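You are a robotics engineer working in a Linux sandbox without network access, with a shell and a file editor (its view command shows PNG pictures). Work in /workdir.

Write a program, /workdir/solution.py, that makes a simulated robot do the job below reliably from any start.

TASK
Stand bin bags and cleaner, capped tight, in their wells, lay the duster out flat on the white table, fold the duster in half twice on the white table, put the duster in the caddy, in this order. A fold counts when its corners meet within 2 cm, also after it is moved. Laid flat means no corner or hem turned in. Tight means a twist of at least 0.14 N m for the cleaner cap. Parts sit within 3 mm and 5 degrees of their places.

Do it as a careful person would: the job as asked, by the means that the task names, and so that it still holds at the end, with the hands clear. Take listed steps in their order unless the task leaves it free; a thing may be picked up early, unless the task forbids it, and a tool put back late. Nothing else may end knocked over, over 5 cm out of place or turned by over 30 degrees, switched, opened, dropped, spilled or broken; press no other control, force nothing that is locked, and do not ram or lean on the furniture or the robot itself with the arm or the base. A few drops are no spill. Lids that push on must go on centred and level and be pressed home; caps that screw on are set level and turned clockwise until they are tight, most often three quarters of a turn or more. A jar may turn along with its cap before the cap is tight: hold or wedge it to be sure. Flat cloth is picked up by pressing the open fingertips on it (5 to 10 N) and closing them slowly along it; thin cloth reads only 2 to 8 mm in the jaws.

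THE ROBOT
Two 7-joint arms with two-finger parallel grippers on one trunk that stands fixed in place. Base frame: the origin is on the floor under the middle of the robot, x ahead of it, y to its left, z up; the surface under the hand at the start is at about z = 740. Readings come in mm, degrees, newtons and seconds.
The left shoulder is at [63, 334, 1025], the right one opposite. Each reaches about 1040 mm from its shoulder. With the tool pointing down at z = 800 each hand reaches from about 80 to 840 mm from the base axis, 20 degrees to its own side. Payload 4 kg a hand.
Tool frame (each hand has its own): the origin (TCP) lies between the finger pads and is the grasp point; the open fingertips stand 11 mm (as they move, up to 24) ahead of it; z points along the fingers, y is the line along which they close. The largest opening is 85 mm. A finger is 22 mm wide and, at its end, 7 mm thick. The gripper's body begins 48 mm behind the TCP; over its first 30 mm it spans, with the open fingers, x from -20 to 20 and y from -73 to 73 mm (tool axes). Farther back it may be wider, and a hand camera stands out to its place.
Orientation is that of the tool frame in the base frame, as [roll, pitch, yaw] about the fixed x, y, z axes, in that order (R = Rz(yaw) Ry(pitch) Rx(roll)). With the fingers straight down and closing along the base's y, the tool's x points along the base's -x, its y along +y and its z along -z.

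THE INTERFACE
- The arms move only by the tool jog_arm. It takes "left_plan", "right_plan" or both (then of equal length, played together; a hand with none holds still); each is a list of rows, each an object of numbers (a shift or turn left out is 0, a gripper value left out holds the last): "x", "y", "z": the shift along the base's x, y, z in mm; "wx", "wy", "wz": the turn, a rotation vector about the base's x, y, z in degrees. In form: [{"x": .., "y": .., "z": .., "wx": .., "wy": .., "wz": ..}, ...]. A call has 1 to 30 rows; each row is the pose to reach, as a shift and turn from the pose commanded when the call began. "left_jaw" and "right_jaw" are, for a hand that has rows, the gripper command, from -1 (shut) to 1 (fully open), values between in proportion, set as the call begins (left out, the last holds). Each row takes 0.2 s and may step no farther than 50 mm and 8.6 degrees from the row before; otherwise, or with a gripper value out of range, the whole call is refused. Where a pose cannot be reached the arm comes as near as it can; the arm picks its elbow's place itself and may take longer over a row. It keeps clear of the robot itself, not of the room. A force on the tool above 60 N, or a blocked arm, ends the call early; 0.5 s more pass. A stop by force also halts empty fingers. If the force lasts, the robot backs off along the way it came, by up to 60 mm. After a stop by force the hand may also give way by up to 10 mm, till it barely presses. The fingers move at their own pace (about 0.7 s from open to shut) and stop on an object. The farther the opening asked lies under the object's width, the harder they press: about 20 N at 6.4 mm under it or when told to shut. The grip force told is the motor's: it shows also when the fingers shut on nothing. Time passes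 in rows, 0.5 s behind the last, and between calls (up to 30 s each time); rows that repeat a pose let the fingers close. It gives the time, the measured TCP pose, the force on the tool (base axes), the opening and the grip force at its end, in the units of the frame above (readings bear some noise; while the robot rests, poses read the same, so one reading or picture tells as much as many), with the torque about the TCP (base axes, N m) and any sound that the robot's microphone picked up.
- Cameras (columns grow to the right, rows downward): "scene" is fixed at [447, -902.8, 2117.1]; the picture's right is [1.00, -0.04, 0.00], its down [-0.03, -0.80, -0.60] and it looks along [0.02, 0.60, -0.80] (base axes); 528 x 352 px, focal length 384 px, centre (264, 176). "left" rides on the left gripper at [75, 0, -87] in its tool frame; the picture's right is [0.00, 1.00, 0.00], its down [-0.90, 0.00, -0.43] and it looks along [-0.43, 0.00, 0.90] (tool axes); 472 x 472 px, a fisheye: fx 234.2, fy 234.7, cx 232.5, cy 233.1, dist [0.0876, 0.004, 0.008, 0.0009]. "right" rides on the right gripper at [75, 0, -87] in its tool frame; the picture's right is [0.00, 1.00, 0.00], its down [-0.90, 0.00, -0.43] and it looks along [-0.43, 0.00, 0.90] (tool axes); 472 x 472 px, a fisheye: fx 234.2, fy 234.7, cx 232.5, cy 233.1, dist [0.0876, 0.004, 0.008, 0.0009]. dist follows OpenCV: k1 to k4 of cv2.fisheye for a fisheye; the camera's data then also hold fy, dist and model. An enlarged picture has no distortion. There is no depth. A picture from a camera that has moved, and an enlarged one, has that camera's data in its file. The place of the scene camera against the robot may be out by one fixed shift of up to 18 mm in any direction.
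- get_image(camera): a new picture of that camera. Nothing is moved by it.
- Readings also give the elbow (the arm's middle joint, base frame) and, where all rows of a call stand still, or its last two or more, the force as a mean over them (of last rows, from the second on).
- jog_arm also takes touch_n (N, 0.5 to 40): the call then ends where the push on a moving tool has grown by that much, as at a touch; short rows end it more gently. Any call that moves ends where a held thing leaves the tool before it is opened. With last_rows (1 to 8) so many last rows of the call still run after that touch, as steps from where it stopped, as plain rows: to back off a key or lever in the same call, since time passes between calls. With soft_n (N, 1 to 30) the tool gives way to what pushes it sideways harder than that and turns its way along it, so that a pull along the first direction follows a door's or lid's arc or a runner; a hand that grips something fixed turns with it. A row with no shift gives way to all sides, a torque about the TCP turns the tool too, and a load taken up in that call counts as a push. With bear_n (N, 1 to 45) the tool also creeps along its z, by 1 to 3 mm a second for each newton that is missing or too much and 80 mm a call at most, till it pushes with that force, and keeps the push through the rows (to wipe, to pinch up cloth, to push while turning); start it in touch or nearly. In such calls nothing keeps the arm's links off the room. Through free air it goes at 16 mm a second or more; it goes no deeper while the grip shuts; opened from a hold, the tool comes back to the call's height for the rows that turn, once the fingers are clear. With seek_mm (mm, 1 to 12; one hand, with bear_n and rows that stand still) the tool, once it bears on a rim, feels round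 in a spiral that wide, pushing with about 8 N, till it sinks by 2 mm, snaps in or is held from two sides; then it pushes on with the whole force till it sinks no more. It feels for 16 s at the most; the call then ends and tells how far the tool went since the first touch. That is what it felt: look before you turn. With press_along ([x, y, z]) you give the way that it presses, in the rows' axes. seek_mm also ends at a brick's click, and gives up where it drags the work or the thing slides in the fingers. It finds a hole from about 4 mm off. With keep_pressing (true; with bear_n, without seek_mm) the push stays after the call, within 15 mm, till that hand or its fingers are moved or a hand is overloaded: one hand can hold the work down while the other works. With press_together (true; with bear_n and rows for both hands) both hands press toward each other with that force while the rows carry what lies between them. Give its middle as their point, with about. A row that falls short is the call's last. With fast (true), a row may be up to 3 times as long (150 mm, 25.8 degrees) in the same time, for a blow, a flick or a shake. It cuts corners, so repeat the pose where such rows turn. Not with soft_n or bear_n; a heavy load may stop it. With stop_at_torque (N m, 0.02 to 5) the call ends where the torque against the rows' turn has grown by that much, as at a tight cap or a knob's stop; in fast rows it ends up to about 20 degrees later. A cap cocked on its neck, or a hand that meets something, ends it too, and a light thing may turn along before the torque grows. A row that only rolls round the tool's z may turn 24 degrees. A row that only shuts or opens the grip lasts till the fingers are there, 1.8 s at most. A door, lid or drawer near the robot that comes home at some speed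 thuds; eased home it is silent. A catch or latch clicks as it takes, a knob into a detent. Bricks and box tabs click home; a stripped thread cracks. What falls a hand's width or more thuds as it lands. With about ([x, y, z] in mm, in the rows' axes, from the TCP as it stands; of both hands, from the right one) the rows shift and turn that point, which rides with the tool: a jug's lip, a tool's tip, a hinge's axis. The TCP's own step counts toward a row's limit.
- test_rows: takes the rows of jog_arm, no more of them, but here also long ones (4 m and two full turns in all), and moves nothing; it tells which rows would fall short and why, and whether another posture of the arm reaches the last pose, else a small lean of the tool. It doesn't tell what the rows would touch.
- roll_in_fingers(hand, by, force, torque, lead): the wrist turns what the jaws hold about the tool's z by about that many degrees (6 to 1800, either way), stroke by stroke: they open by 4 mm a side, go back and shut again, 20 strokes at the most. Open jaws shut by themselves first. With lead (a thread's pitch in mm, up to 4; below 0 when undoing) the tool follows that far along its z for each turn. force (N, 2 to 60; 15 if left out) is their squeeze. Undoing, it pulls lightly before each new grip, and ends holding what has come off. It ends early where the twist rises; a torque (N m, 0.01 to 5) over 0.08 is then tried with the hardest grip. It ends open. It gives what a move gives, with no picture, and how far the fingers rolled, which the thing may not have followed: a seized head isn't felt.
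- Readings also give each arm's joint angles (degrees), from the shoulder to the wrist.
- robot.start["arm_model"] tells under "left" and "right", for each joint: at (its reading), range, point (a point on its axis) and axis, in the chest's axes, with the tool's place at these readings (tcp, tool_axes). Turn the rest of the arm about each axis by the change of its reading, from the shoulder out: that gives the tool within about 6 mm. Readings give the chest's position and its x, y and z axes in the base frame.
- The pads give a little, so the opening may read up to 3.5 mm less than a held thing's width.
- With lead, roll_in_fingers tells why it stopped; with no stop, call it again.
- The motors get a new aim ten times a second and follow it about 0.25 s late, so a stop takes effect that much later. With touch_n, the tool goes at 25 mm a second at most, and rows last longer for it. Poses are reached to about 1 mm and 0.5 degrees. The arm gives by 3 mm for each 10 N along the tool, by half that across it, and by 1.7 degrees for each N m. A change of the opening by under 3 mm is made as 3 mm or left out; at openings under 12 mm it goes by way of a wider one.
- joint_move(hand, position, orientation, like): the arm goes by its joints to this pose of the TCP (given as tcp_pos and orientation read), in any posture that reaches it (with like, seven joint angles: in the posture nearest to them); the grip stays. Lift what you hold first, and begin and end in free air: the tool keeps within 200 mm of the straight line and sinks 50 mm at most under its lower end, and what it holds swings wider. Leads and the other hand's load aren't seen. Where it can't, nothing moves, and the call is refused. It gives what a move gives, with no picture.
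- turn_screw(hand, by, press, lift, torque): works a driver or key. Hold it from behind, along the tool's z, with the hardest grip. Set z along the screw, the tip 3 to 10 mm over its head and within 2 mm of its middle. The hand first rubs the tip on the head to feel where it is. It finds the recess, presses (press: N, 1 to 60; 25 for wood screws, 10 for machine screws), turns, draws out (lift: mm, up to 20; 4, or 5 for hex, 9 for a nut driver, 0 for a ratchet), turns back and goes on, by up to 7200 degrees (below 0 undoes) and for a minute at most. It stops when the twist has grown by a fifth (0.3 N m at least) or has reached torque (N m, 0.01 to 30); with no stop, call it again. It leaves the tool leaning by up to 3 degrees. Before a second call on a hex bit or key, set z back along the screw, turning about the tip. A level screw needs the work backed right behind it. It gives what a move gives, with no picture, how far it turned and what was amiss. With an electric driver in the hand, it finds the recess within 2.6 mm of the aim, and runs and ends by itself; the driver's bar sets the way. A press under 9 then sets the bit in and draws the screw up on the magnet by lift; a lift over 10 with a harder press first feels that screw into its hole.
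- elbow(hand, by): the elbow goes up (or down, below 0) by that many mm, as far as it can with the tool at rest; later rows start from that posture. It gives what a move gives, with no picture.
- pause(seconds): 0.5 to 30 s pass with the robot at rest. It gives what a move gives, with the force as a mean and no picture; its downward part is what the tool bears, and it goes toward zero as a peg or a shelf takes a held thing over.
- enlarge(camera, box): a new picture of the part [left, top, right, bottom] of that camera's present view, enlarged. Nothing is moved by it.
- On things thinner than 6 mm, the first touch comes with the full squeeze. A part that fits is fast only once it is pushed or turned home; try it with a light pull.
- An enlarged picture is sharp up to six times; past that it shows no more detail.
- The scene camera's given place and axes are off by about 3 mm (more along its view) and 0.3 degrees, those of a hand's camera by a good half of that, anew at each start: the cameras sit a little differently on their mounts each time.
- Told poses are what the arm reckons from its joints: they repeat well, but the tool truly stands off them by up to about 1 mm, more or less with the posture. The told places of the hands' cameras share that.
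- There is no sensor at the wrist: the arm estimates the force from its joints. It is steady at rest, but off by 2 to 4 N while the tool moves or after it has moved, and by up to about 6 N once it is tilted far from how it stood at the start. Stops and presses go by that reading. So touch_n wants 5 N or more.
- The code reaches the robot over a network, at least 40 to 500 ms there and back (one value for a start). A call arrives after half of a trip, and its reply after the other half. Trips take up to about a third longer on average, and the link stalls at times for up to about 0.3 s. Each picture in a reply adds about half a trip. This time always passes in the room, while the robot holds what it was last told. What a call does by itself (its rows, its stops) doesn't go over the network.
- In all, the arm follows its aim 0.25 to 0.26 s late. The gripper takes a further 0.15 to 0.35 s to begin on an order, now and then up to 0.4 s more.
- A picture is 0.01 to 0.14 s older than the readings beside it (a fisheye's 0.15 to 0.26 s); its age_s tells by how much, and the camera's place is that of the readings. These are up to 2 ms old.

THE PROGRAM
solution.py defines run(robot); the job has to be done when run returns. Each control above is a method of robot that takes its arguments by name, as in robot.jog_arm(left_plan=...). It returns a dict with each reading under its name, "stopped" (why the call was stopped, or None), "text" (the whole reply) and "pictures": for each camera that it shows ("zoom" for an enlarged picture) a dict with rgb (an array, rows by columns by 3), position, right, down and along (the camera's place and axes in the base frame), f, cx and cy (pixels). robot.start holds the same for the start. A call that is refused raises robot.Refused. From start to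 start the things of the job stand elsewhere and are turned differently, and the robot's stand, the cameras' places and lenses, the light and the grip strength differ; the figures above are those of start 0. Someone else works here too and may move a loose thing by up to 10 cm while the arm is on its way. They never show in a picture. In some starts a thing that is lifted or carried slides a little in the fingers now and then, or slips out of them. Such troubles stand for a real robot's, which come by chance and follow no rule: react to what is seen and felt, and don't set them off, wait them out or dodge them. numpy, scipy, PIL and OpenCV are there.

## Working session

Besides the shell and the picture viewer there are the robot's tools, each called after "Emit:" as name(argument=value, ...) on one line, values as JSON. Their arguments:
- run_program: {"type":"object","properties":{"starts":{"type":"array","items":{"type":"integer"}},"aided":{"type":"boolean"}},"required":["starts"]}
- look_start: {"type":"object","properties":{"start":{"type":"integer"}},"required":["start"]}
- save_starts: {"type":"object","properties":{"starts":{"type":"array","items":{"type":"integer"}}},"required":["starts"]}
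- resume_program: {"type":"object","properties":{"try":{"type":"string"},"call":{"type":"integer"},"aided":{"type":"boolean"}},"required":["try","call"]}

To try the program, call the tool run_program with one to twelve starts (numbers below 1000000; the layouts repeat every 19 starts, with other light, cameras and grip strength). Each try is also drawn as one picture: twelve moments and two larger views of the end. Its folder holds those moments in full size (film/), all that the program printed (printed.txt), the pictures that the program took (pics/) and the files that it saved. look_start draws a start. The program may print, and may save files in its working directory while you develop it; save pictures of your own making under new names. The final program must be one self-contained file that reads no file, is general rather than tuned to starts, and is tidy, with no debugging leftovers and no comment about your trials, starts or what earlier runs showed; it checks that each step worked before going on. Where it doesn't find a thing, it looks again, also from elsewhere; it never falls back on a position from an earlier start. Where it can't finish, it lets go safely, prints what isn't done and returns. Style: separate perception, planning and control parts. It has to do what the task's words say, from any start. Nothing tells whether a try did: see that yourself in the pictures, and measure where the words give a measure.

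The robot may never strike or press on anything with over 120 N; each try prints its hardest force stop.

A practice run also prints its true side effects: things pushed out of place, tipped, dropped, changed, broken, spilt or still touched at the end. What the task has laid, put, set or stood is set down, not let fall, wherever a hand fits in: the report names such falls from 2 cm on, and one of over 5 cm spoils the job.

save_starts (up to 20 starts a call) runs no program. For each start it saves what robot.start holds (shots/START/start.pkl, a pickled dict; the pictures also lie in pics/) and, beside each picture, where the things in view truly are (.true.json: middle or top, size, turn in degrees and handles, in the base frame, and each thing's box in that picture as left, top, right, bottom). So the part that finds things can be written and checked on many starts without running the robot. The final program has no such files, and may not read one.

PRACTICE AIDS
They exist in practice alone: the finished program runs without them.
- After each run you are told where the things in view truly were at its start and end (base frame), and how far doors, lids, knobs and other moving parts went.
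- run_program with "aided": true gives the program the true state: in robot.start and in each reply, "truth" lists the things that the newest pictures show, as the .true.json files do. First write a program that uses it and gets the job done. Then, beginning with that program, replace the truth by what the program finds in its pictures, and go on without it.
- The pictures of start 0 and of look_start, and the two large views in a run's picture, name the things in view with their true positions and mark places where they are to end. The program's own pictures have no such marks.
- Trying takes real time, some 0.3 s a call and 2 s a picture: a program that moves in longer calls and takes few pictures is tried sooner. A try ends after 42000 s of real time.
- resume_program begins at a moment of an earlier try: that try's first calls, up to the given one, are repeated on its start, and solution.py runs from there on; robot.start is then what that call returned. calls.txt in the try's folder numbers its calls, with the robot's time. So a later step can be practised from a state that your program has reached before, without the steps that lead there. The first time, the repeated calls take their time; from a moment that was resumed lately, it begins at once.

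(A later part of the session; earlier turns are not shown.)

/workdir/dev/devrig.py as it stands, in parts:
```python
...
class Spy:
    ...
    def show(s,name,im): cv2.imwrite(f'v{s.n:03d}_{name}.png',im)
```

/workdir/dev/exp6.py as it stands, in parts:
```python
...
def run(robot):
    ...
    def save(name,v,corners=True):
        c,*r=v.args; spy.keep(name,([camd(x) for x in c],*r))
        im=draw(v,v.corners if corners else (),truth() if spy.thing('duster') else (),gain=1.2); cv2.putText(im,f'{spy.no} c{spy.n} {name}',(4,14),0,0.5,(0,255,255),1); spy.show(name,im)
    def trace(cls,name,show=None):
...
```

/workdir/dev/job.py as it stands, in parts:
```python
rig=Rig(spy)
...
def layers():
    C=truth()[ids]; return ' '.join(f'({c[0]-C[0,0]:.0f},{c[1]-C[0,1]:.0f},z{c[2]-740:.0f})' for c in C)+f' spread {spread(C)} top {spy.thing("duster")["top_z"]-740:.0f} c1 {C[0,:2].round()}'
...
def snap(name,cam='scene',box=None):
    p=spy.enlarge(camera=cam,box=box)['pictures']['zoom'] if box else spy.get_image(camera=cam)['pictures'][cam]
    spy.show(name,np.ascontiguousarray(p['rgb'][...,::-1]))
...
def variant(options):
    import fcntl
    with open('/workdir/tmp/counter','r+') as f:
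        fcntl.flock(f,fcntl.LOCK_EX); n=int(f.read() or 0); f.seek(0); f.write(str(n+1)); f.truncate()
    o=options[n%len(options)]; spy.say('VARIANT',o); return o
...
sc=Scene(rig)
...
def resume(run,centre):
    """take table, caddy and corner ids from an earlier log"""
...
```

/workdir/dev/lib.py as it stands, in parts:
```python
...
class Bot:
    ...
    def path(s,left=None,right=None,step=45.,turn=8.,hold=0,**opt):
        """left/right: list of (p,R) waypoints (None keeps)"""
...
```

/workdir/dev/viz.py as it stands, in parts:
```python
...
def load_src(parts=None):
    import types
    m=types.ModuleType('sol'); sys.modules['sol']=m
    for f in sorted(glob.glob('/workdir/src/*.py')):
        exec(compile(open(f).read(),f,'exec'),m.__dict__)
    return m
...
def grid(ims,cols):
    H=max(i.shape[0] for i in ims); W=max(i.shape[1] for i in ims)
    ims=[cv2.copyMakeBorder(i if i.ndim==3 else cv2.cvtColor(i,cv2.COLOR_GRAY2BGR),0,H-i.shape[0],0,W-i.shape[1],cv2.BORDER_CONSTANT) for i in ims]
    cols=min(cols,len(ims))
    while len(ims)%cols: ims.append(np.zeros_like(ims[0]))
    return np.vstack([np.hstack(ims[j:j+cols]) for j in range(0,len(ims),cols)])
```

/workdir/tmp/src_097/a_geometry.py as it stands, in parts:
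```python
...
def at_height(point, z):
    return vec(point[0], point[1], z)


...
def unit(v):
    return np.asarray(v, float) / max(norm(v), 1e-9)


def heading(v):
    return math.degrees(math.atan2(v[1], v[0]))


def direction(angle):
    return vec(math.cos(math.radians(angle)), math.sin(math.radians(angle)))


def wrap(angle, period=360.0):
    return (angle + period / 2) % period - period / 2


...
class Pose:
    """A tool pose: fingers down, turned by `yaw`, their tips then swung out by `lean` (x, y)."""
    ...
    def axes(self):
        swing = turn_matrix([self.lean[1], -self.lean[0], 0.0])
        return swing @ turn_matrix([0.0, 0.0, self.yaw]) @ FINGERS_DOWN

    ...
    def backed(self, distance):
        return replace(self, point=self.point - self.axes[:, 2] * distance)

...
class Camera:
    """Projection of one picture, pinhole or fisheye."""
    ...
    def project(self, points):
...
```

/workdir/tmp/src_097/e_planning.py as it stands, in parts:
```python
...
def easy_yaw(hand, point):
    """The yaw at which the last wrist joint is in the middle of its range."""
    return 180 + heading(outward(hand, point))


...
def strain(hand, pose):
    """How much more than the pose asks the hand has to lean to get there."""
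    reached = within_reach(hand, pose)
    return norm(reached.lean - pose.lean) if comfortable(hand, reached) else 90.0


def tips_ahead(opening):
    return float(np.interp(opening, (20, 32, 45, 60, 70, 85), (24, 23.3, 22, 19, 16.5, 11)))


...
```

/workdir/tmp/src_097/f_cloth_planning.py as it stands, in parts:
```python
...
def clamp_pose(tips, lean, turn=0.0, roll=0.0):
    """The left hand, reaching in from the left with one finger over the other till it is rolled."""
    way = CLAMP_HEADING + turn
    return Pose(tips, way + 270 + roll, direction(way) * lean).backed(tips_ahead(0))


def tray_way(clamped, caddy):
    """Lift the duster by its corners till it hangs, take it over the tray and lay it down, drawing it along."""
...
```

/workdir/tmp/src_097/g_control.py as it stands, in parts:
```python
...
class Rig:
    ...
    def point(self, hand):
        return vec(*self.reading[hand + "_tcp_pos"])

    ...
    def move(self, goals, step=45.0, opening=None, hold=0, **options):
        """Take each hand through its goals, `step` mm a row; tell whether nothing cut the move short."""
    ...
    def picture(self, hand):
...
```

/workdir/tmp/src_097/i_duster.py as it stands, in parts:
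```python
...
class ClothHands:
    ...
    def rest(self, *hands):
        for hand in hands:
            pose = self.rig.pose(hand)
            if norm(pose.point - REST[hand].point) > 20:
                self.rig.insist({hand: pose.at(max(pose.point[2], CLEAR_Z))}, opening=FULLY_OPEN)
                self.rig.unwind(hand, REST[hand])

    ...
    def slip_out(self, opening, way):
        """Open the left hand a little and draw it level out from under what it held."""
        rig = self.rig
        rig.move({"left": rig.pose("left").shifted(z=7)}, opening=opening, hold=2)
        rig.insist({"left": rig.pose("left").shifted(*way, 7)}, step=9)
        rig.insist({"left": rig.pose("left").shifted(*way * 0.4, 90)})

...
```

```bash
cd /workdir; cat >> dev/job.py <<'E'
def render(c,target,half=(95,50),step=0.3,gain=None):
    d=unit(target-c.position); r=unit(np.cross(d,[0,0,1])); dn=np.cross(d,r)
    v,u=np.mgrid[-half[1]:half[1]:step,-half[0]:half[0]:step]; px=c.project(target+u[...,None]*r+v[...,None]*dn).astype(np.float32)
    im=cv2.remap(c.rgb.astype(np.float32)[...,::-1],px[...,0],px[...,1],cv2.INTER_CUBIC)
    return np.clip(255*(np.maximum(im,0)/np.percentile(im,98))**0.75,0,255).astype(np.uint8).copy()
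def zoom(cam,target,half=(95,50),step=0.3):
    c=Camera(spy.get_image(camera=cam)['pictures'][cam]); d=unit(target-c.position); r=unit(np.cross(d,[0,0,1])); dn=np.cross(d,r)
    px=c.project(np.array([target+r*a*half[0]+dn*b*half[1] for a in (-1,1) for b in (-1,1)])); size=vec(*c.rgb.shape[1::-1])
    lo=np.clip(px.min(0),20,size-36); hi=np.clip(px.max(0),lo+16,size-20)
    c=Camera(spy.enlarge(camera=cam,box=[int(lo[0]),int(lo[1]),math.ceil(hi[0]),math.ceil(hi[1])])['pictures']['zoom'])
    return render(c,target,half,step)
def peek(name,hand,target,way,dist=190,z=790,lean=55,half=(95,40)):
    """look along the heading `way` from low down"""
    pose=Pose(at_height(target[:2]-direction(way)*dist,z),easy_yaw(hand,target)+wrap(way+180-easy_yaw(hand,target)),direction(way)*lean)
    rig.move({hand:[pose.at(max(rig.point(hand)[2],z)),pose]},opening=85,hold=2)
    im=zoom(hand,target,half); cv2.putText(im,f'{spy.no} c{spy.n} {name}',(4,14),0,0.5,(0,0,255),1); spy.show(name,im); return im
E
cat > tmp/trials.py <<'E'
exec(open('/workdir/dev/job.py').read())
resume('100_start1511',None); ids=[1,2,3,0]
place=rig.pose('left').backed(-tips_ahead(0)).point[:2]
way=tray_way(place,sc.caddy)
rig.move({'right':Pose(at_height(sc.caddy.tray+vec(-190,-130),850),390,vec(0,0))})
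ims=[]
for i,(w,s) in enumerate(zip(way,[20]*4+[35,20]+[15]*5)):
    rig.move({'left':w},step=s)
    t=w.backed(-24).point; t=t+vec(20,-40,0); t[2]=max(t[2]-70,790)
    a=zoom('scene',t,(120,120),0.7)
    ims.append(a)
    if i>=4: ims.append(zoom('right',t,(120,120),0.7))
spy.show('seq',grid(ims,6))
hands.rest('right')
hands.slip_out(36,unit(rig.pose('left').lean)*-52)
peek('side','left',at_height(sc.caddy.tray+vec(0,60),760),-90,z=820)
E
```

```text
(no output)
```

Emit:
resume_program(try="100_start1511", call=434, aided=true)

```text
start 1511: the program ran to its end; ended at 999 s after 57 calls; force stops 0; side effects: none; picture: runs/101_start1511/film.png
truly, at the start (base frame, mm): cleaner bottle middle [284.0, -452.0, 810.0], turned 132.0 degrees; bin bag roll middle [322.0, -329.0, 800.0], turned 83.0 degrees; cleaner cap middle [278.0, -383.0, 750.0], turned -91.0 degrees; duster middle [409.0, 298.0, 760.0], its own corners [[290.0, 342.0, 756.0], [389.0, 195.0, 745.0], [408.0, 231.0, 793.0], [471.0, 434.0, 743.0]], 33% lying open; white table top [490.0, -60.0, 740.0], turned -90.0 degrees; caddy top [470.0, -330.0, 744.0], turned -90.0 degrees; caddy middle [470.0, -370.0, 762.0], turned -90.0 degrees; order thirteen bag middle [610.0, -800.0, 868.0], turned -87.0 degrees; rag middle [421.0, -829.0, 752.0], its own corners [[375.0, -764.0, 743.0], [370.0, -775.0, 749.0], [348.0, -780.0, 743.0], [363.0, -769.0, 758.0]], 31% lying open
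truly, at the end (base frame, mm): cleaner bottle middle [521.0, -483.0, 814.0], turned 11.0 degrees; bin bag roll middle [416.0, -481.0, 804.0], turned -7.0 degrees; cleaner cap middle [521.0, -483.0, 881.0], turned -112.0 degrees; duster middle [472.0, -332.0, 761.0], its own corners [[411.0, -264.0, 769.0], [418.0, -265.0, 747.0], [416.0, -253.0, 752.0], [414.0, -259.0, 762.0]], 26% lying open; white table top [490.0, -60.0, 740.0], turned -90.0 degrees; caddy top [470.0, -330.0, 744.0], turned -90.0 degrees; caddy middle [470.0, -370.0, 762.0], turned -90.0 degrees
truly, parts that move: door lever turns from 0 (shut) to 40 (open) degrees: -0 at the start, -0 to -0 on the way, -0 at the end
```

```bash
cd /workdir; ls runs/101_start1511; tail -5 runs/101_start1511/log.txt | cut -c1-300; cp runs/101_start1511/v*_seq.png tmp/a.png; cp runs/101_start1511/v*_side.png tmp/b.png
```

```text
calls.txt
film
film.png
log.txt
pics
printed.txt
solution.py
v049_seq.png
v057_side.png
    c51 t=988.3 joint_move hand=right |r n=0 p=[429.7,-400.2,1050.2] f=[1.6,-2.9,-0.8] tz=0.06 o=84.9 g=0.0 j=[-20,10,-11,94,2,76,9] # [[415,-270,801],[416,-282,786],[414,-265,798],[417,-268,800]] open=0.25 top=801
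    c52 t=989.8 jog_arm left_jaw=-0.15 |l n=3 p=[413.8,-277.8,798.4] f=[2.0,3.8,2.8] tz=-0.04 o=35.7 g=0.1 j=[17,71,-52,97,-13,-13,-15] # [[416,-271,808],[414,-276,786],[412,-263,798],[416,-268,803]] open=0.25 top=808
    c53 t=991.9 jog_arm  |l n=6 p=[409.7,-226.0,806.0] f=[2.5,3.3,2.0] tz=-0.17 o=35.7 g=0.0 j=[10,70,-55,105,-10,-15,-14] # [[411,-264,769],[418,-265,747],[416,-253,751],[414,-259,762]] open=0.26 top=783
    c54 t=993.5 jog_arm  |l n=3 p=[407.5,-204.7,896.2] f=[2.3,3.5,1.4] tz=-0.17 o=35.7 g=0.0 j=[6,56,-56,108,-16,-7,-18] # [[411,-264,769],[418,-265,747],[416,-253,752],[414,-259,762]] open=0.26 top=783
    c55 t=997.6 jog_arm left_jaw=1.0 |l n=16 p=[471.0,-79.3,818.9] f=[2.8,2.8,2.1] tz=-0.06 o=85.2 g=0.0 j=[-16,74,-64,106,41,8,43] # [[411,-264,769],[418,-265,747],[416,-253,752],[414,-259,762]] open=0.26 top=783
```

View /workdir/tmp/a.png

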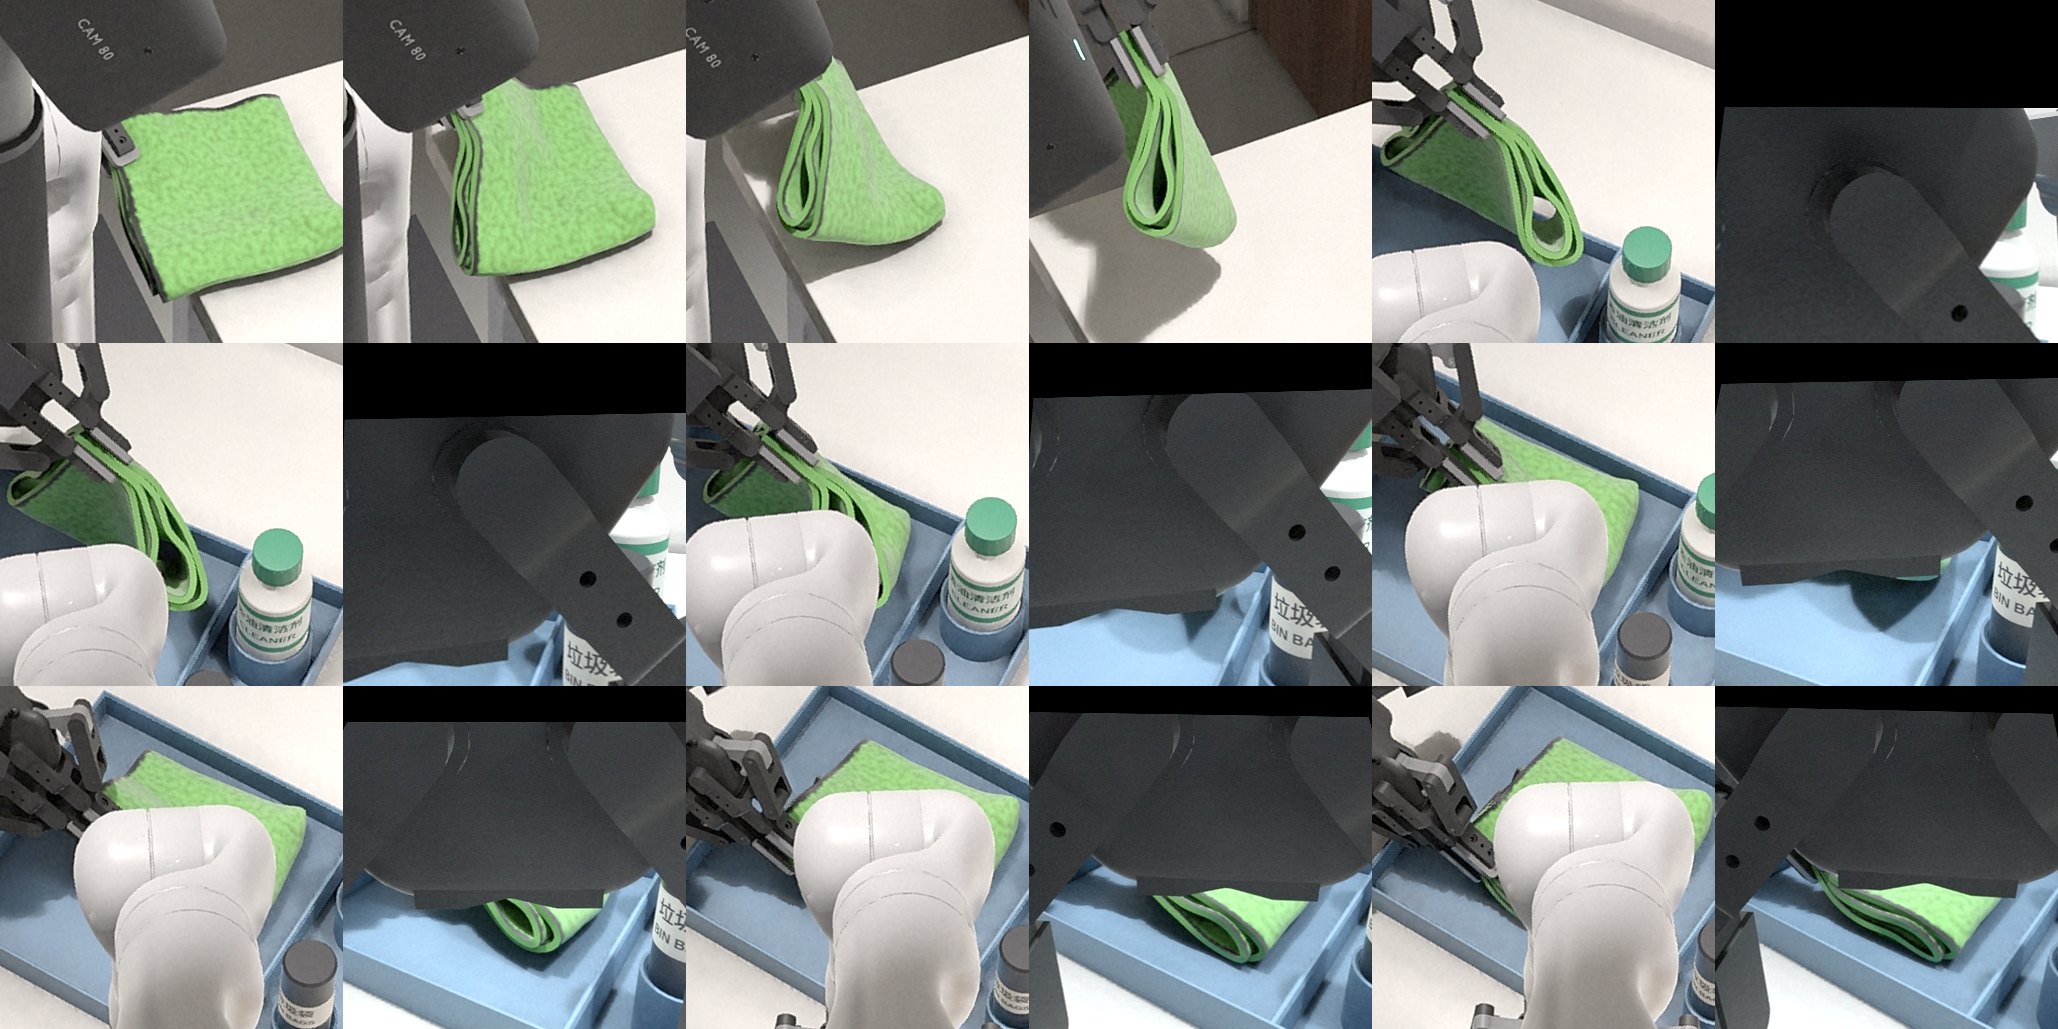

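View /workdir/tmp/b.png

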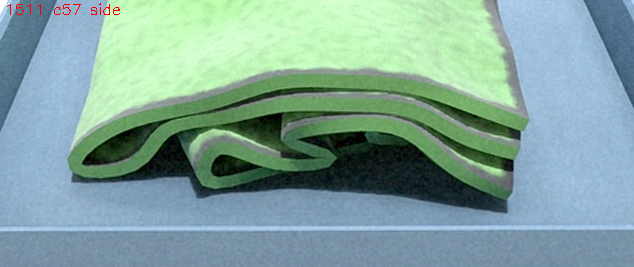

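```bash
cd /workdir; for r in $(ls runs | cut -c1-3 | sort -u); do n=$(ls -d runs/${r}_* | wc -l); d=$(ls -d runs/${r}_* | head -1); echo "$r n=$n $(basename $d) calls=$(wc -l < $d/calls.txt 2>/dev/null) $(cat runs/${r}_*/log.txt 2>/dev/null | grep -h VARIANT | sed 's/.*VARIANT//' | sort -u | tr '\n' ';' | cut -c1-200) $(ls $d | grep '^v' | sed 's/^v[0-9]*_//; s/.png//' | sort -u | tr '\n' ' ' | cut -c1-100)"; done | sed -n 25,101p; nproc; ls tmp | head -100 | tr '\n' ' '
```

```text
026 n=2 026_start10 calls=28  
027 n=2 027_start10 calls=92  
028 n=1 028_start15 calls=95  own 
029 n=1 029_start15 calls=138  own 
030 n=1 030_start15 calls=153  
031 n=2 031_start16 calls=248  
032 n=8 032_start19 calls=172  
033 n=1 033_start18 calls=101  own 
034 n=1 034_start20 calls=110  
035 n=1 035_start20 calls=180  own 
036 n=1 036_start20 calls=192  own 
037 n=1 037_start21 calls=87  own 
038 n=4 038_start0 calls=199  look 
039 n=1 039_start1 calls=214  hung laid look ridge 
040 n=1 040_start1 calls=215  hung laid look ridge 
041 n=1 041_start1 calls=226  hung laid look 
042 n=1 042_start1 calls=232  look pressed 
043 n=1 043_start1 calls=193  hung laid look 
044 n=1 044_start1 calls=226  hung l0 l25 l25-0 l40 l40-0 look 
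045 n=1 045_start1 calls=221  hung l0 l40 l40-0 look ridge 
046 n=1 046_start1 calls=223  {'two': True, 'stack': Stack(layers=2, bite=54, drop=4, ridge=10)}; held look pinched 
047 n=1 047_start1 calls=220  {'two': False, 'stack': Stack(layers=2, bite=54, drop=4, ridge=10)}; held look pinched 
048 n=1 048_start1 calls=368  s0 s1 s2 s3 s4 
049 n=1 049_start1 calls=256  fed s1 
050 n=1 050_start1 calls=225  held2 look pinched1 pinched2 s1 
051 n=1 051_start1 calls=235  ease0 eased held2 look pinched2 
052 n=1 052_start1 calls=276  0; look 
053 n=1 053_start1 calls=276  1; look 
054 n=1 054_start1 calls=265  2; look pushed pushed_r 
055 n=1 055_start1 calls=201  
056 n=1 056_start1 calls=202  held2 look pinched2 
057 n=1 057_start1 calls=203  
058 n=1 058_start1 calls=217  held2 held2s look 
059 n=1 059_start1 calls=239  0; end hung look pinched 
060 n=1 060_start1 calls=240  1; end hung look pinched 
061 n=1 061_start1 calls=235  2; end look 
062 n=1 062_start1 calls=223  pre shut 
063 n=1 063_start1 calls=240  end half hung laid over pre shut 
064 n=1 064_start1 calls=232  hung over 
065 n=1 065_start1 calls=243  down end hung laid over 
066 n=8 066_start0 calls=901  look pack strip tray 
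067 n=1 067_start1 calls=222  hung laid look mid 
068 n=1 068_start1 calls=223  sec 
069 n=1 069_start1 calls=240  
070 n=1 070_start1 calls=188  (-7, 0); look 
071 n=1 071_start1 calls=188  (-5, 5); look 
072 n=1 072_start1 calls=224  clamped held look top 
073 n=1 073_start1 calls=223  hung look mid 
074 n=1 074_start1 calls=219  14; look 
075 n=1 075_start1 calls=219  30; look 
076 n=1 076_start1 calls=219  0; 
077 n=1 077_start1 calls=220  1; 
078 n=1 078_start1 calls=223  2; 
079 n=1 079_start1 calls=231  look sec 
080 n=1 080_start1 calls=235  look sec 
081 n=1 081_start1 calls=188  
082 n=1 082_start1 calls=277  look 
083 n=1 083_start1 calls=236  look 
084 n=10 084_start38 calls=329  look 
085 n=1 085_start54 calls=495  before look patted tamped 
086 n=12 086_start38 calls=658  look 
087 n=1 087_start47 calls=395  look 
088 n=12 088_start49 calls=774  look 
089 n=12 089_start100 calls=661  
090 n=12 090_start1001 calls=198  look 
091 n=12 091_start1119 calls=1472  look 
092 n=12 092_start1201 calls=1321  look 
093 n=12 093_start1301 calls=117  
094 n=1 094_start1301 calls=281  
095 n=12 095_start1319 calls=259  drop 
096 n=12 096_start1322 calls=327  
097 n=12 097_start200 calls=2193  
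098 n=1 098_start201 calls=47  
099 n=12 099_start1400 calls=748  look 
100 n=12 100_start1500 calls=1463  look 
101 n=1 101_start1511 calls=491  seq side 
2
a.png an.py b.png built_090.py calib.pkl cand_097.py counter e.py est.py f1.py f2.py fallback_089.py heights.pkl k.py lefts.png looks.png m.png meas.py packs.png packs0.png packs1.png rays.txt rights.png rims.py scenes_a.png scenes_b.png src_091 src_097 src_before_fold src_ridgeflip t1.py t2.py t3.py t4.py trials.py 
```

```bash
cd /workdir; cat > dev/sheet.py <<'E'
import sys,glob
sys.path.insert(0,'/workdir/dev')
from viz import *
out,cols,w=sys.argv[1],int(sys.argv[2]),int(sys.argv[3]); ims=[]
for f in sys.argv[4:]:
    im=cv2.imread(f); s=w/im.shape[1]; im=cv2.resize(im,None,fx=s,fy=s,interpolation=cv2.INTER_AREA if s<1 else cv2.INTER_CUBIC)
    cv2.putText(im,f.split('/')[-2][:3]+' '+os.path.basename(f)[1:-4],(3,im.shape[0]-5),0,0.45,(0,0,255),1); ims.append(im)
cv2.imwrite(out,grid(ims,cols))
E
python dev/sheet.py tmp/a.png 7 270 runs/059_*/v*{pinched,hung,end}.png runs/060_*/v*{pinched,hung,end}.png runs/061_*/v*end.png runs/063_*/v*{shut,half,hung,over,laid,end}.png runs/064_*/v*.png runs/065_*/v*.png runs/072_*/v*{clamped,held,top}.png runs/073_*/v*{hung,mid}.png; for r in 059 060 061 063 064 065; do echo == $r; grep -v "^    c" runs/${r}_start1/log.txt | cut -c1-200 | tail -9; done
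```

```text
== 059
[17 t=469 r=148] carry  [[442,152,810],[503,126,762],[478,153,780],[460,149,787]] open=0.12 top=934
[17 t=469 r=148]   hung (0,0,z22) (-25,27,z40) (-43,23,z47) (-61,26,z70) spread 66 top 194 c1 [503. 126.]
[20 t=474 r=196] carry  [[425,-272,766],[499,-293,747],[462,-264,747],[438,-270,747]] open=0.12 top=890
[20 t=474 r=196]   over (0,0,z7) (-37,29,z7) (-61,23,z7) (-74,21,z26) spread 77 top 150 c1 [ 499. -293.]
[21 t=477 r=225] carry  [[469,-268,786],[499,-293,747],[460,-264,748],[459,-264,775]] open=0.21 top=795
[21 t=477 r=225]   laid (0,0,z7) (-39,29,z8) (-40,29,z35) (-30,25,z46) spread 49 top 55 c1 [ 499. -293.]
[27 t=488 r=318] release  [[476,-268,785],[503,-293,747],[468,-261,748],[467,-262,774]] open=0.25 top=797
[27 t=488 r=318] TRAY (0,0,z7) (-35,32,z8) (-36,31,z34) (-27,25,z45) spread 48 top 57 c1 [ 503. -293.]
[29 t=492 r=325] END (0,0,z7) (-35,32,z8) (-36,31,z34) (-27,25,z45) spread 48 top 57 c1 [ 503. -293.]
== 060
[18 t=470 r=171] carry  [[567,142,936],[562,147,895],[555,144,896],[554,150,928]] open=0.13 top=941
[18 t=470 r=171]   hung (0,0,z155) (-7,-3,z156) (-8,3,z188) (5,-5,z196) spread 15 top 201 c1 [562. 147.]
[21 t=475 r=231] carry  [[592,-280,889],[587,-276,848],[580,-278,849],[579,-273,881]] open=0.12 top=894
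[21 t=475 r=231]   over (0,0,z108) (-7,-2,z109) (-8,3,z141) (5,-4,z149) spread 15 top 154 c1 [ 587. -276.]
[22 t=478 r=264] carry  [[482,-274,798],[477,-269,756],[471,-271,757],[469,-266,790]] open=0.23 top=802
[22 t=478 r=264]   laid (0,0,z16) (-6,-2,z17) (-8,3,z50) (5,-5,z58) spread 15 top 62 c1 [ 477. -269.]
[28 t=489 r=382] release  [[442,-278,777],[465,-257,747],[446,-262,747],[434,-266,758]] open=0.26 top=789
[28 t=489 r=382] TRAY (0,0,z7) (-19,-5,z7) (-31,-9,z18) (-23,-21,z37) spread 32 top 49 c1 [ 465. -257.]
[30 t=493 r=389] END (0,0,z7) (-19,-5,z7) (-31,-9,z18) (-23,-21,z37) spread 32 top 49 c1 [ 465. -257.]
== 061
[1 t=438 r=2] (0,0,z3) (-2,4,z8) (0,1,z22) (2,-14,z33) spread 18 top 37 c1 [447. 164.]
[1 t=438 r=2] VARIANT 2
[8 t=450 r=22] look area 0.27 runs [156, 146] corners 6 [[449,150,773],[447,164,743],[445,168,748],[447,165,762]] open=0.28 top=777
[15 t=464 r=120] pinch {'right': ([514.0, 65.0], 91, 181, 4, 14.8)} [[446,149,773],[443,164,743],[441,168,748],[442,164,762]] open=0.24 top=786
[17 t=472 r=223] carry  [[445,-278,776],[454,-241,747],[451,-241,752],[450,-256,767]] open=0.24 top=799
[23 t=482 r=342] release  [[444,-279,777],[454,-242,747],[451,-241,752],[450,-256,767]] open=0.27 top=782
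[23 t=482 r=342] TRAY (0,0,z7) (-3,1,z12) (-4,-14,z27) (-10,-37,z37) spread 39 top 42 c1 [ 454. -242.]
[25 t=485 r=348] END (0,0,z7) (-3,1,z12) (-4,-14,z27) (-10,-37,z37) spread 39 top 42 c1 [ 454. -242.]
== 063
[15 t=472 r=206]   hung (0,0,z207) (-11,6,z229) (-14,3,z232) (-13,-5,z222) spread 14 top 232 c1 [253. 281.]
[18 t=479 r=280] carry  [[461,-342,915],[474,-338,900],[463,-330,921],[459,-333,924]] open=0.15 top=924
[18 t=479 r=280]   over (0,0,z160) (-11,8,z181) (-15,5,z184) (-13,-4,z175) spread 16 top 184 c1 [ 474. -338.]
[21 t=484 r=323] carry  [[439,-262,797],[455,-267,784],[442,-251,796],[437,-250,800]] open=0.21 top=802
[21 t=484 r=323]   laid (0,0,z44) (-13,16,z56) (-18,17,z60) (-16,5,z57) spread 25 top 62 c1 [ 455. -267.] [-3.1 -2.4 -3.2]
[23 t=486 r=342]   opened (0,0,z44) (-15,16,z58) (-15,9,z75) (-14,-4,z74) spread 22 top 75 c1 [ 454. -260.] [-3.7 -1.9 -1.2]
[24 t=488 r=357]   backed (0,0,z28) (-4,2,z34) (-8,-7,z51) (-9,-24,z56) spread 26 top 63 c1 [ 442. -232.]
[25 t=490 r=359] TRAY (0,0,z28) (-4,2,z34) (-8,-7,z51) (-9,-24,z56) spread 26 top 63 c1 [ 442. -232.]
[30 t=502 r=380] END (0,0,z28) (-4,2,z34) (-8,-7,z51) (-9,-24,z56) spread 26 top 63 c1 [ 442. -232.]
== 064
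  File "<string>", line 5, in <module>
  File "<string>", line 250, in edge_lay
  File "/workdir/dev/exp6.py", line 24, in g
    try: r=f(self,*a,**k)
           ~^^^^^^^^^^^^^
  File "/workdir/src/i_duster.py", line 89, in carry
    raise Trouble("the duster could not be carried all the way")
sol.Trouble: the duster could not be carried all the way

== 065
[4 t=479 r=92] carry  [[561,-340,935],[562,-341,915],[555,-331,937],[557,-332,941]] open=0.13 top=941
[4 t=479 r=92]   over (0,0,z175) (-7,10,z197) (-5,9,z201) (-1,1,z195) spread 12 top 201 c1 [ 562. -341.] [41.6, 55.3, -8.0, 60.0, -37.5, 27.7, -86.0] [575.0, -354.0, 848.0]
[7 t=483 r=127] carry  [[512,-315,871],[516,-315,851],[507,-305,872],[508,-306,876]] open=0.2 top=876
[11 t=487 r=172] carry  [[437,-289,797],[452,-292,783],[440,-277,797],[436,-278,801]] open=0.25 top=801
[11 t=487 r=172]   laid (0,0,z43) (-12,15,z57) (-16,14,z61) (-15,3,z57) spread 21 top 61 c1 [ 452. -292.] [-2.8 -2.4 -3. ]
[13 t=489 r=193]   opened (0,0,z42) (-13,9,z60) (-11,-1,z74) (-9,-13,z72) spread 22 top 74 c1 [ 450. -285.] [-3.  -1.7 -4. ]
[14 t=491 r=207]   backed (0,0,z7) (0,7,z14) (-2,-3,z24) (-2,-19,z30) spread 26 top 44 c1 [ 429. -266.]
[15 t=493 r=209] TRAY (0,0,z7) (0,7,z14) (-2,-3,z24) (-2,-19,z30) spread 26 top 44 c1 [ 429. -266.]
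[20 t=502 r=222] END (0,0,z7) (0,7,z14) (-2,-3,z24) (-2,-19,z30) spread 26 top 44 c1 [ 429. -266.]
```

View /workdir/tmp/a.png

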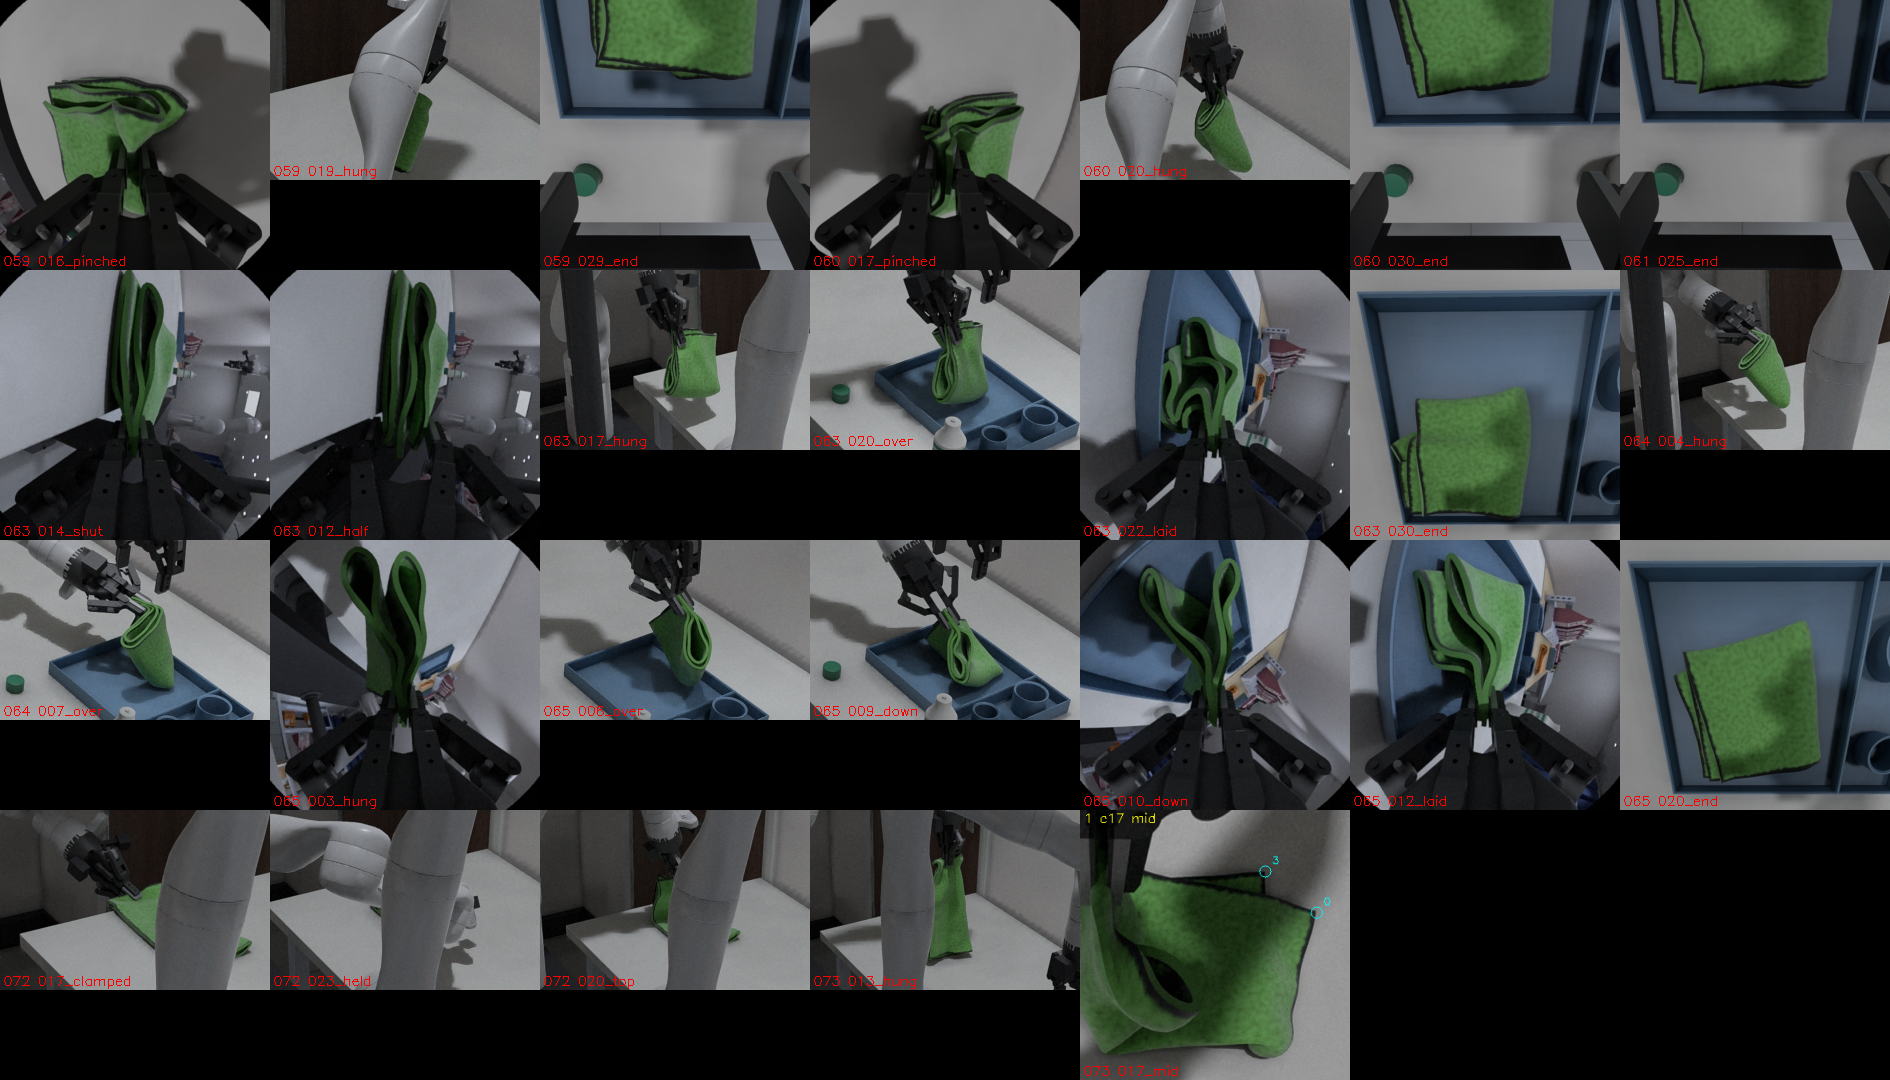

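```bash
cd /workdir; cat > tmp/t1.py <<'E'
import sys; sys.path.insert(0,'/workdir/dev')
from viz import *
S=load_src(); globals().update({k:v for k,v in S.__dict__.items() if not k.startswith('__')})
flat=clamp_pose(vec(0,0,0),90).axes
for lean,roll in ((68,0),(48,55),(48,41),(53,27),(48,90),(30,90),(15,90),(48,115),(30,130),(20,55),(0,55)):
    p=clamp_pose(vec(525,-356,900),lean,-10,roll); R=p.axes@flat.T
    print(lean,roll,'open side',R[:,0].round(2),'near side',(-R[:,1]).round(2),'top normal',R[:,2].round(2),strain('left',p))
E
python tmp/t1.py; cat dev/trays.py | head -30
```

```text
68 0 open side [ 0.98 -0.15 -0.1 ] near side [-0.18 -0.91 -0.36] top normal [ 0.03 -0.37  0.93] 0.0
48 55 open side [ 0.52  0.38 -0.76] near side [-0.07 -0.87 -0.49] top normal [ 0.85 -0.31  0.43] 0.0
48 41 open side [ 0.71  0.29 -0.64] near side [-0.12 -0.85 -0.52] top normal [ 0.7  -0.45  0.56] 0.0
53 27 open side [ 0.85  0.13 -0.51] near side [-0.16 -0.86 -0.49] top normal [ 0.5  -0.49  0.71] 0.0
48 90 open side [-0.04  0.45 -0.89] near side [ 0.08 -0.89 -0.45] top normal [1.   0.09 0.  ] 0.0
30 90 open side [-0.06  0.7  -0.71] near side [ 0.06 -0.7  -0.71] top normal [1.   0.09 0.  ] 0.0
15 90 open side [-0.08  0.86 -0.5 ] near side [ 0.04 -0.5  -0.87] top normal [1.   0.09 0.  ] 11.0
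48 115 open side [-0.44  0.36 -0.82] near side [ 0.19 -0.86 -0.47] top normal [ 0.88  0.36 -0.31] 0.0
30 130 open side [-0.66  0.46 -0.59] near side [ 0.22 -0.64 -0.74] top normal [ 0.71  0.62 -0.32] 0.0
20 55 open side [ 0.49  0.7  -0.51] near side [-0.1  -0.54 -0.84] top normal [ 0.86 -0.47  0.2 ] 5.999999999999999
0 55 open side [ 0.48  0.84 -0.26] near side [-0.13 -0.22 -0.97] top normal [ 0.87 -0.5   0.  ] 25.0
import sys,glob,re,json,numpy as np,math
def order(C):
    m=C[:,:2].mean(0); a=[math.degrees(math.atan2(*(c[:2]-m)[::-1])) for c in C]
    return [int(np.argmin([abs((x-t+180)%360-180) for x in a])) for t in (135,-135,-45,45)]
ALL=[]
for b in sys.argv[1:]:
  for d in sorted(glob.glob(f'/workdir/runs/{b}_*')):
    L=open(d+'/log.txt').read().split('\n'); hist=[]
    for i,l in enumerate(L):
        m=re.search(r'# (\[\[.*?\]\])',l)
        if m: C=np.array(json.loads(m.group(1)),float); hist.append(C)
        if 'FLAT' in l: o=order(C); ids=[o[1],o[2],o[3],o[0]]
        if re.search(r"\] clamp \([1-9][\d.]+, '\(0",l):
            seq=[hist[-5],hist[-2],hist[-1]]+[np.array(json.loads(re.search(r'# (\[\[.*?\]\])',k).group(1)),float) for k in L[i:i+14] if '# [[' in k]
            k=[j for j,k in enumerate([k for k in L[i:i+14] if '# [[' in k]) if 'left_jaw=-0.15' in k][0]+3
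            seq=np.array([c[ids] for c in seq[:3]+seq[k-1:k+3]]); rel=seq-seq[:,:1]; ALL.append(rel)
            print(d[-2:],re.search(r'\(([\d.]+)',l).group(1).rjust(4),' | '.join(' '.join(f'{c[0]:3.0f},{c[1]:3.0f}' for c in r[1:]) for r in rel[[0,2,3,4,6]]),'z',*(seq[-1,:,2]-744).astype(int),'d1',*(seq[-1,0,:2]-seq[4,0,:2]).astype(int))
A=np.array(ALL); D=np.diff(A,axis=1)
for n,dm,ds in zip(('half','clamp','carry','open','slip','up'),D.mean(0),D.std(0)): print(n,dm[1:,:2].round(1).tolist(),ds[1:,:2].round(1).tolist())
```

```bash
cd /workdir; echo 0 > tmp/counter; cat > tmp/trials.py <<'E'
exec(open('/workdir/dev/job.py').read())
resume('100_start1511',None); ids=[1,2,3,0]
place=rig.pose('left').backed(-tips_ahead(0)).point[:2]
up,down=variant([
 (((3,0,30,66,10),(22,-8,80,60,45),(50,-25,130,50,85),(80,-45,225,42,120)),
  ((115,-48,225,42,120),(115,-48,170,42,120),(98,-38,138,42,115),(68,-22,106,44,95),(38,-10,78,50,55),(12,-2,52,55,20),(0,0,38,55,0))),
 (((3,0,30,66,8),(22,-8,80,60,27),(50,-25,130,54,44),(80,-45,225,48,55)),
  ((190,0,225,48,55),(190,0,170,48,55),(160,0,130,50,50),(110,0,100,52,41),(55,0,85,53,30),(12,0,52,55,11),(0,0,38,55,0))),
 (((3,0,30,66,10),(22,-8,80,62,40),(50,-25,130,60,70),(80,-45,225,60,95)),
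  ((135,-30,225,60,95),(135,-30,170,60,95),(112,-22,140,60,90),(72,-10,115,58,70),(30,-4,88,56,45),(8,0,56,55,16),(0,0,38,55,0))),
])
turn=heading(sc.caddy.to_tray)-100; ahead,left=direction(turn),direction(turn+90); end=sc.caddy.tray-ahead*60+left*22
way=[clamp_pose(at_height(place+vec(x,y),TABLE_Z+h),l,roll=r) for x,y,h,l,r in up]+[clamp_pose(at_height(end+ahead*x+left*y,TABLE_Z+h),l,turn,r) for x,y,h,l,r in down]
ims=[]
for i,(w,s) in enumerate(zip(way,[20]*4+[35,20]+[15]*5)):
    rig.move({'left':w},step=s)
    if i>=2 and i!=4: ims.append(np.clip(255*(rig.picture('left').rgb[20:400,60:410,::-1]/200)**0.7,0,255).astype(np.uint8))
hands.slip_out(36,unit(rig.pose('left').lean)*-52)
im=peek('side','left',at_height(sc.caddy.tray+vec(0,60),760),-90,z=820)
spy.show('all',np.hstack([cv2.resize(i,(246,267),interpolation=cv2.INTER_AREA) for i in ims]+[im])); spy.say('END',layers())
E
```

```text
(no output)
```

Emit:
resume_program(try="100_start1511", call=434, aided=true)

```text
start 1511: the program ran to its end; ended at 966 s after 26 calls; force stops 0; side effects: none; picture: runs/102_start1511/film.png
truly, at the start (base frame, mm): cleaner bottle middle [284.0, -452.0, 810.0], turned 132.0 degrees; bin bag roll middle [322.0, -329.0, 800.0], turned 83.0 degrees; cleaner cap middle [278.0, -383.0, 750.0], turned -91.0 degrees; duster middle [409.0, 298.0, 760.0], its own corners [[290.0, 342.0, 756.0], [389.0, 195.0, 745.0], [408.0, 231.0, 793.0], [471.0, 434.0, 743.0]], 33% lying open; white table top [490.0, -60.0, 740.0], turned -90.0 degrees; caddy top [470.0, -330.0, 744.0], turned -90.0 degrees; caddy middle [470.0, -370.0, 762.0], turned -90.0 degrees; order thirteen bag middle [610.0, -800.0, 868.0], turned -87.0 degrees; rag middle [421.0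, -829.0, 752.0], its own corners [[375.0, -764.0, 743.0], [370.0, -775.0, 749.0], [348.0, -780.0, 743.0], [363.0, -769.0, 758.0]], 31% lying open
truly, at the end (base frame, mm): cleaner bottle middle [521.0, -483.0, 814.0], turned 11.0 degrees; bin bag roll middle [416.0, -481.0, 804.0], turned -7.0 degrees; cleaner cap middle [521.0, -483.0, 881.0], turned -112.0 degrees; duster middle [447.0, -335.0, 769.0], its own corners [[398.0, -267.0, 793.0], [397.0, -280.0, 773.0], [390.0, -266.0, 776.0], [395.0, -266.0, 787.0]], 22% lying open; white table top [490.0, -60.0, 740.0], turned -90.0 degrees; caddy top [470.0, -330.0, 744.0], turned -90.0 degrees; caddy middle [470.0, -370.0, 762.0], turned -90.0 degrees
```

Emit:
resume_program(try="100_start1511", call=434, aided=true)

```text
start 1511: the program ran to its end; ended at 965 s after 26 calls; force stops 0; side effects: none; picture: runs/103_start1511/film.png
truly, at the start (base frame, mm): cleaner bottle middle [284.0, -452.0, 810.0], turned 132.0 degrees; bin bag roll middle [322.0, -329.0, 800.0], turned 83.0 degrees; cleaner cap middle [278.0, -383.0, 750.0], turned -91.0 degrees; duster middle [409.0, 298.0, 760.0], its own corners [[290.0, 342.0, 756.0], [389.0, 195.0, 745.0], [408.0, 231.0, 793.0], [471.0, 434.0, 743.0]], 33% lying open; white table top [490.0, -60.0, 740.0], turned -90.0 degrees; caddy top [470.0, -330.0, 744.0], turned -90.0 degrees; caddy middle [470.0, -370.0, 762.0], turned -90.0 degrees; order thirteen bag middle [610.0, -800.0, 868.0], turned -87.0 degrees; rag middle [421.0, -829.0, 752.0], its own corners [[375.0, -764.0, 743.0], [370.0, -775.0, 749.0], [348.0, -780.0, 743.0], [363.0, -769.0, 758.0]], 31% lying open
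truly, at the end (base frame, mm): cleaner bottle middle [521.0, -483.0, 814.0], turned 11.0 degrees; bin bag roll middle [416.0, -481.0, 804.0], turned -7.0 degrees; cleaner cap middle [521.0, -483.0, 881.0], turned -112.0 degrees; duster middle [481.0, -318.0, 758.0], its own corners [[404.0, -266.0, 769.0], [402.0, -265.0, 747.0], [398.0, -252.0, 752.0], [404.0, -259.0, 762.0]], 27% lying open; white table top [490.0, -60.0, 740.0], turned -90.0 degrees; caddy top [470.0, -330.0, 744.0], turned -90.0 degrees; caddy middle [470.0, -370.0, 762.0], turned -90.0 degrees
```

Emit:
resume_program(try="100_start1511", call=434, aided=true)

```text
start 1511: the program ran to its end; ended at 965 s after 26 calls; force stops 0; side effects: none; picture: runs/104_start1511/film.png
truly, at the start (base frame, mm): cleaner bottle middle [284.0, -452.0, 810.0], turned 132.0 degrees; bin bag roll middle [322.0, -329.0, 800.0], turned 83.0 degrees; cleaner cap middle [278.0, -383.0, 750.0], turned -91.0 degrees; duster middle [409.0, 298.0, 760.0], its own corners [[290.0, 342.0, 756.0], [389.0, 195.0, 745.0], [408.0, 231.0, 793.0], [471.0, 434.0, 743.0]], 33% lying open; white table top [490.0, -60.0, 740.0], turned -90.0 degrees; caddy top [470.0, -330.0, 744.0], turned -90.0 degrees; caddy middle [470.0, -370.0, 762.0], turned -90.0 degrees; order thirteen bag middle [610.0, -800.0, 868.0], turned -87.0 degrees; rag middle [421.0, -829.0, 752.0], its own corners [[375.0, -764.0, 743.0], [370.0, -775.0, 749.0], [348.0, -780.0, 743.0], [363.0, -769.0, 758.0]], 31% lying open
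truly, at the end (base frame, mm): cleaner bottle middle [521.0, -483.0, 814.0], turned 11.0 degrees; bin bag roll middle [416.0, -481.0, 804.0], turned -7.0 degrees; cleaner cap middle [521.0, -483.0, 881.0], turned -112.0 degrees; duster middle [473.0, -330.0, 761.0], its own corners [[414.0, -262.0, 765.0], [416.0, -262.0, 747.0], [418.0, -247.0, 750.0], [415.0, -257.0, 759.0]], 24% lying open; white table top [490.0, -60.0, 740.0], turned -90.0 degrees; caddy top [470.0, -330.0, 744.0], turned -90.0 degrees; caddy middle [470.0, -370.0, 762.0], turned -90.0 degrees
```

```bash
cd /workdir; grep -h "END\|!!\|Error" runs/10[2-4]_*/log.txt | cut -c1-300; python dev/sheet.py tmp/a.png 1 2000 runs/10[2-4]_*/v*all.png
```

```text
[26 t=965 r=189] END (0,0,z33) (-7,14,z36) (-2,14,z47) (1,13,z53) spread 16 top 59 c1 [ 397. -280.]
[26 t=963 r=177] END (0,0,z7) (-4,13,z12) (2,6,z22) (2,-1,z29) spread 15 top 43 c1 [ 402. -265.]
[26 t=963 r=185] END (0,0,z7) (2,15,z10) (-1,5,z19) (-2,0,z25) spread 16 top 50 c1 [ 416. -262.]
```

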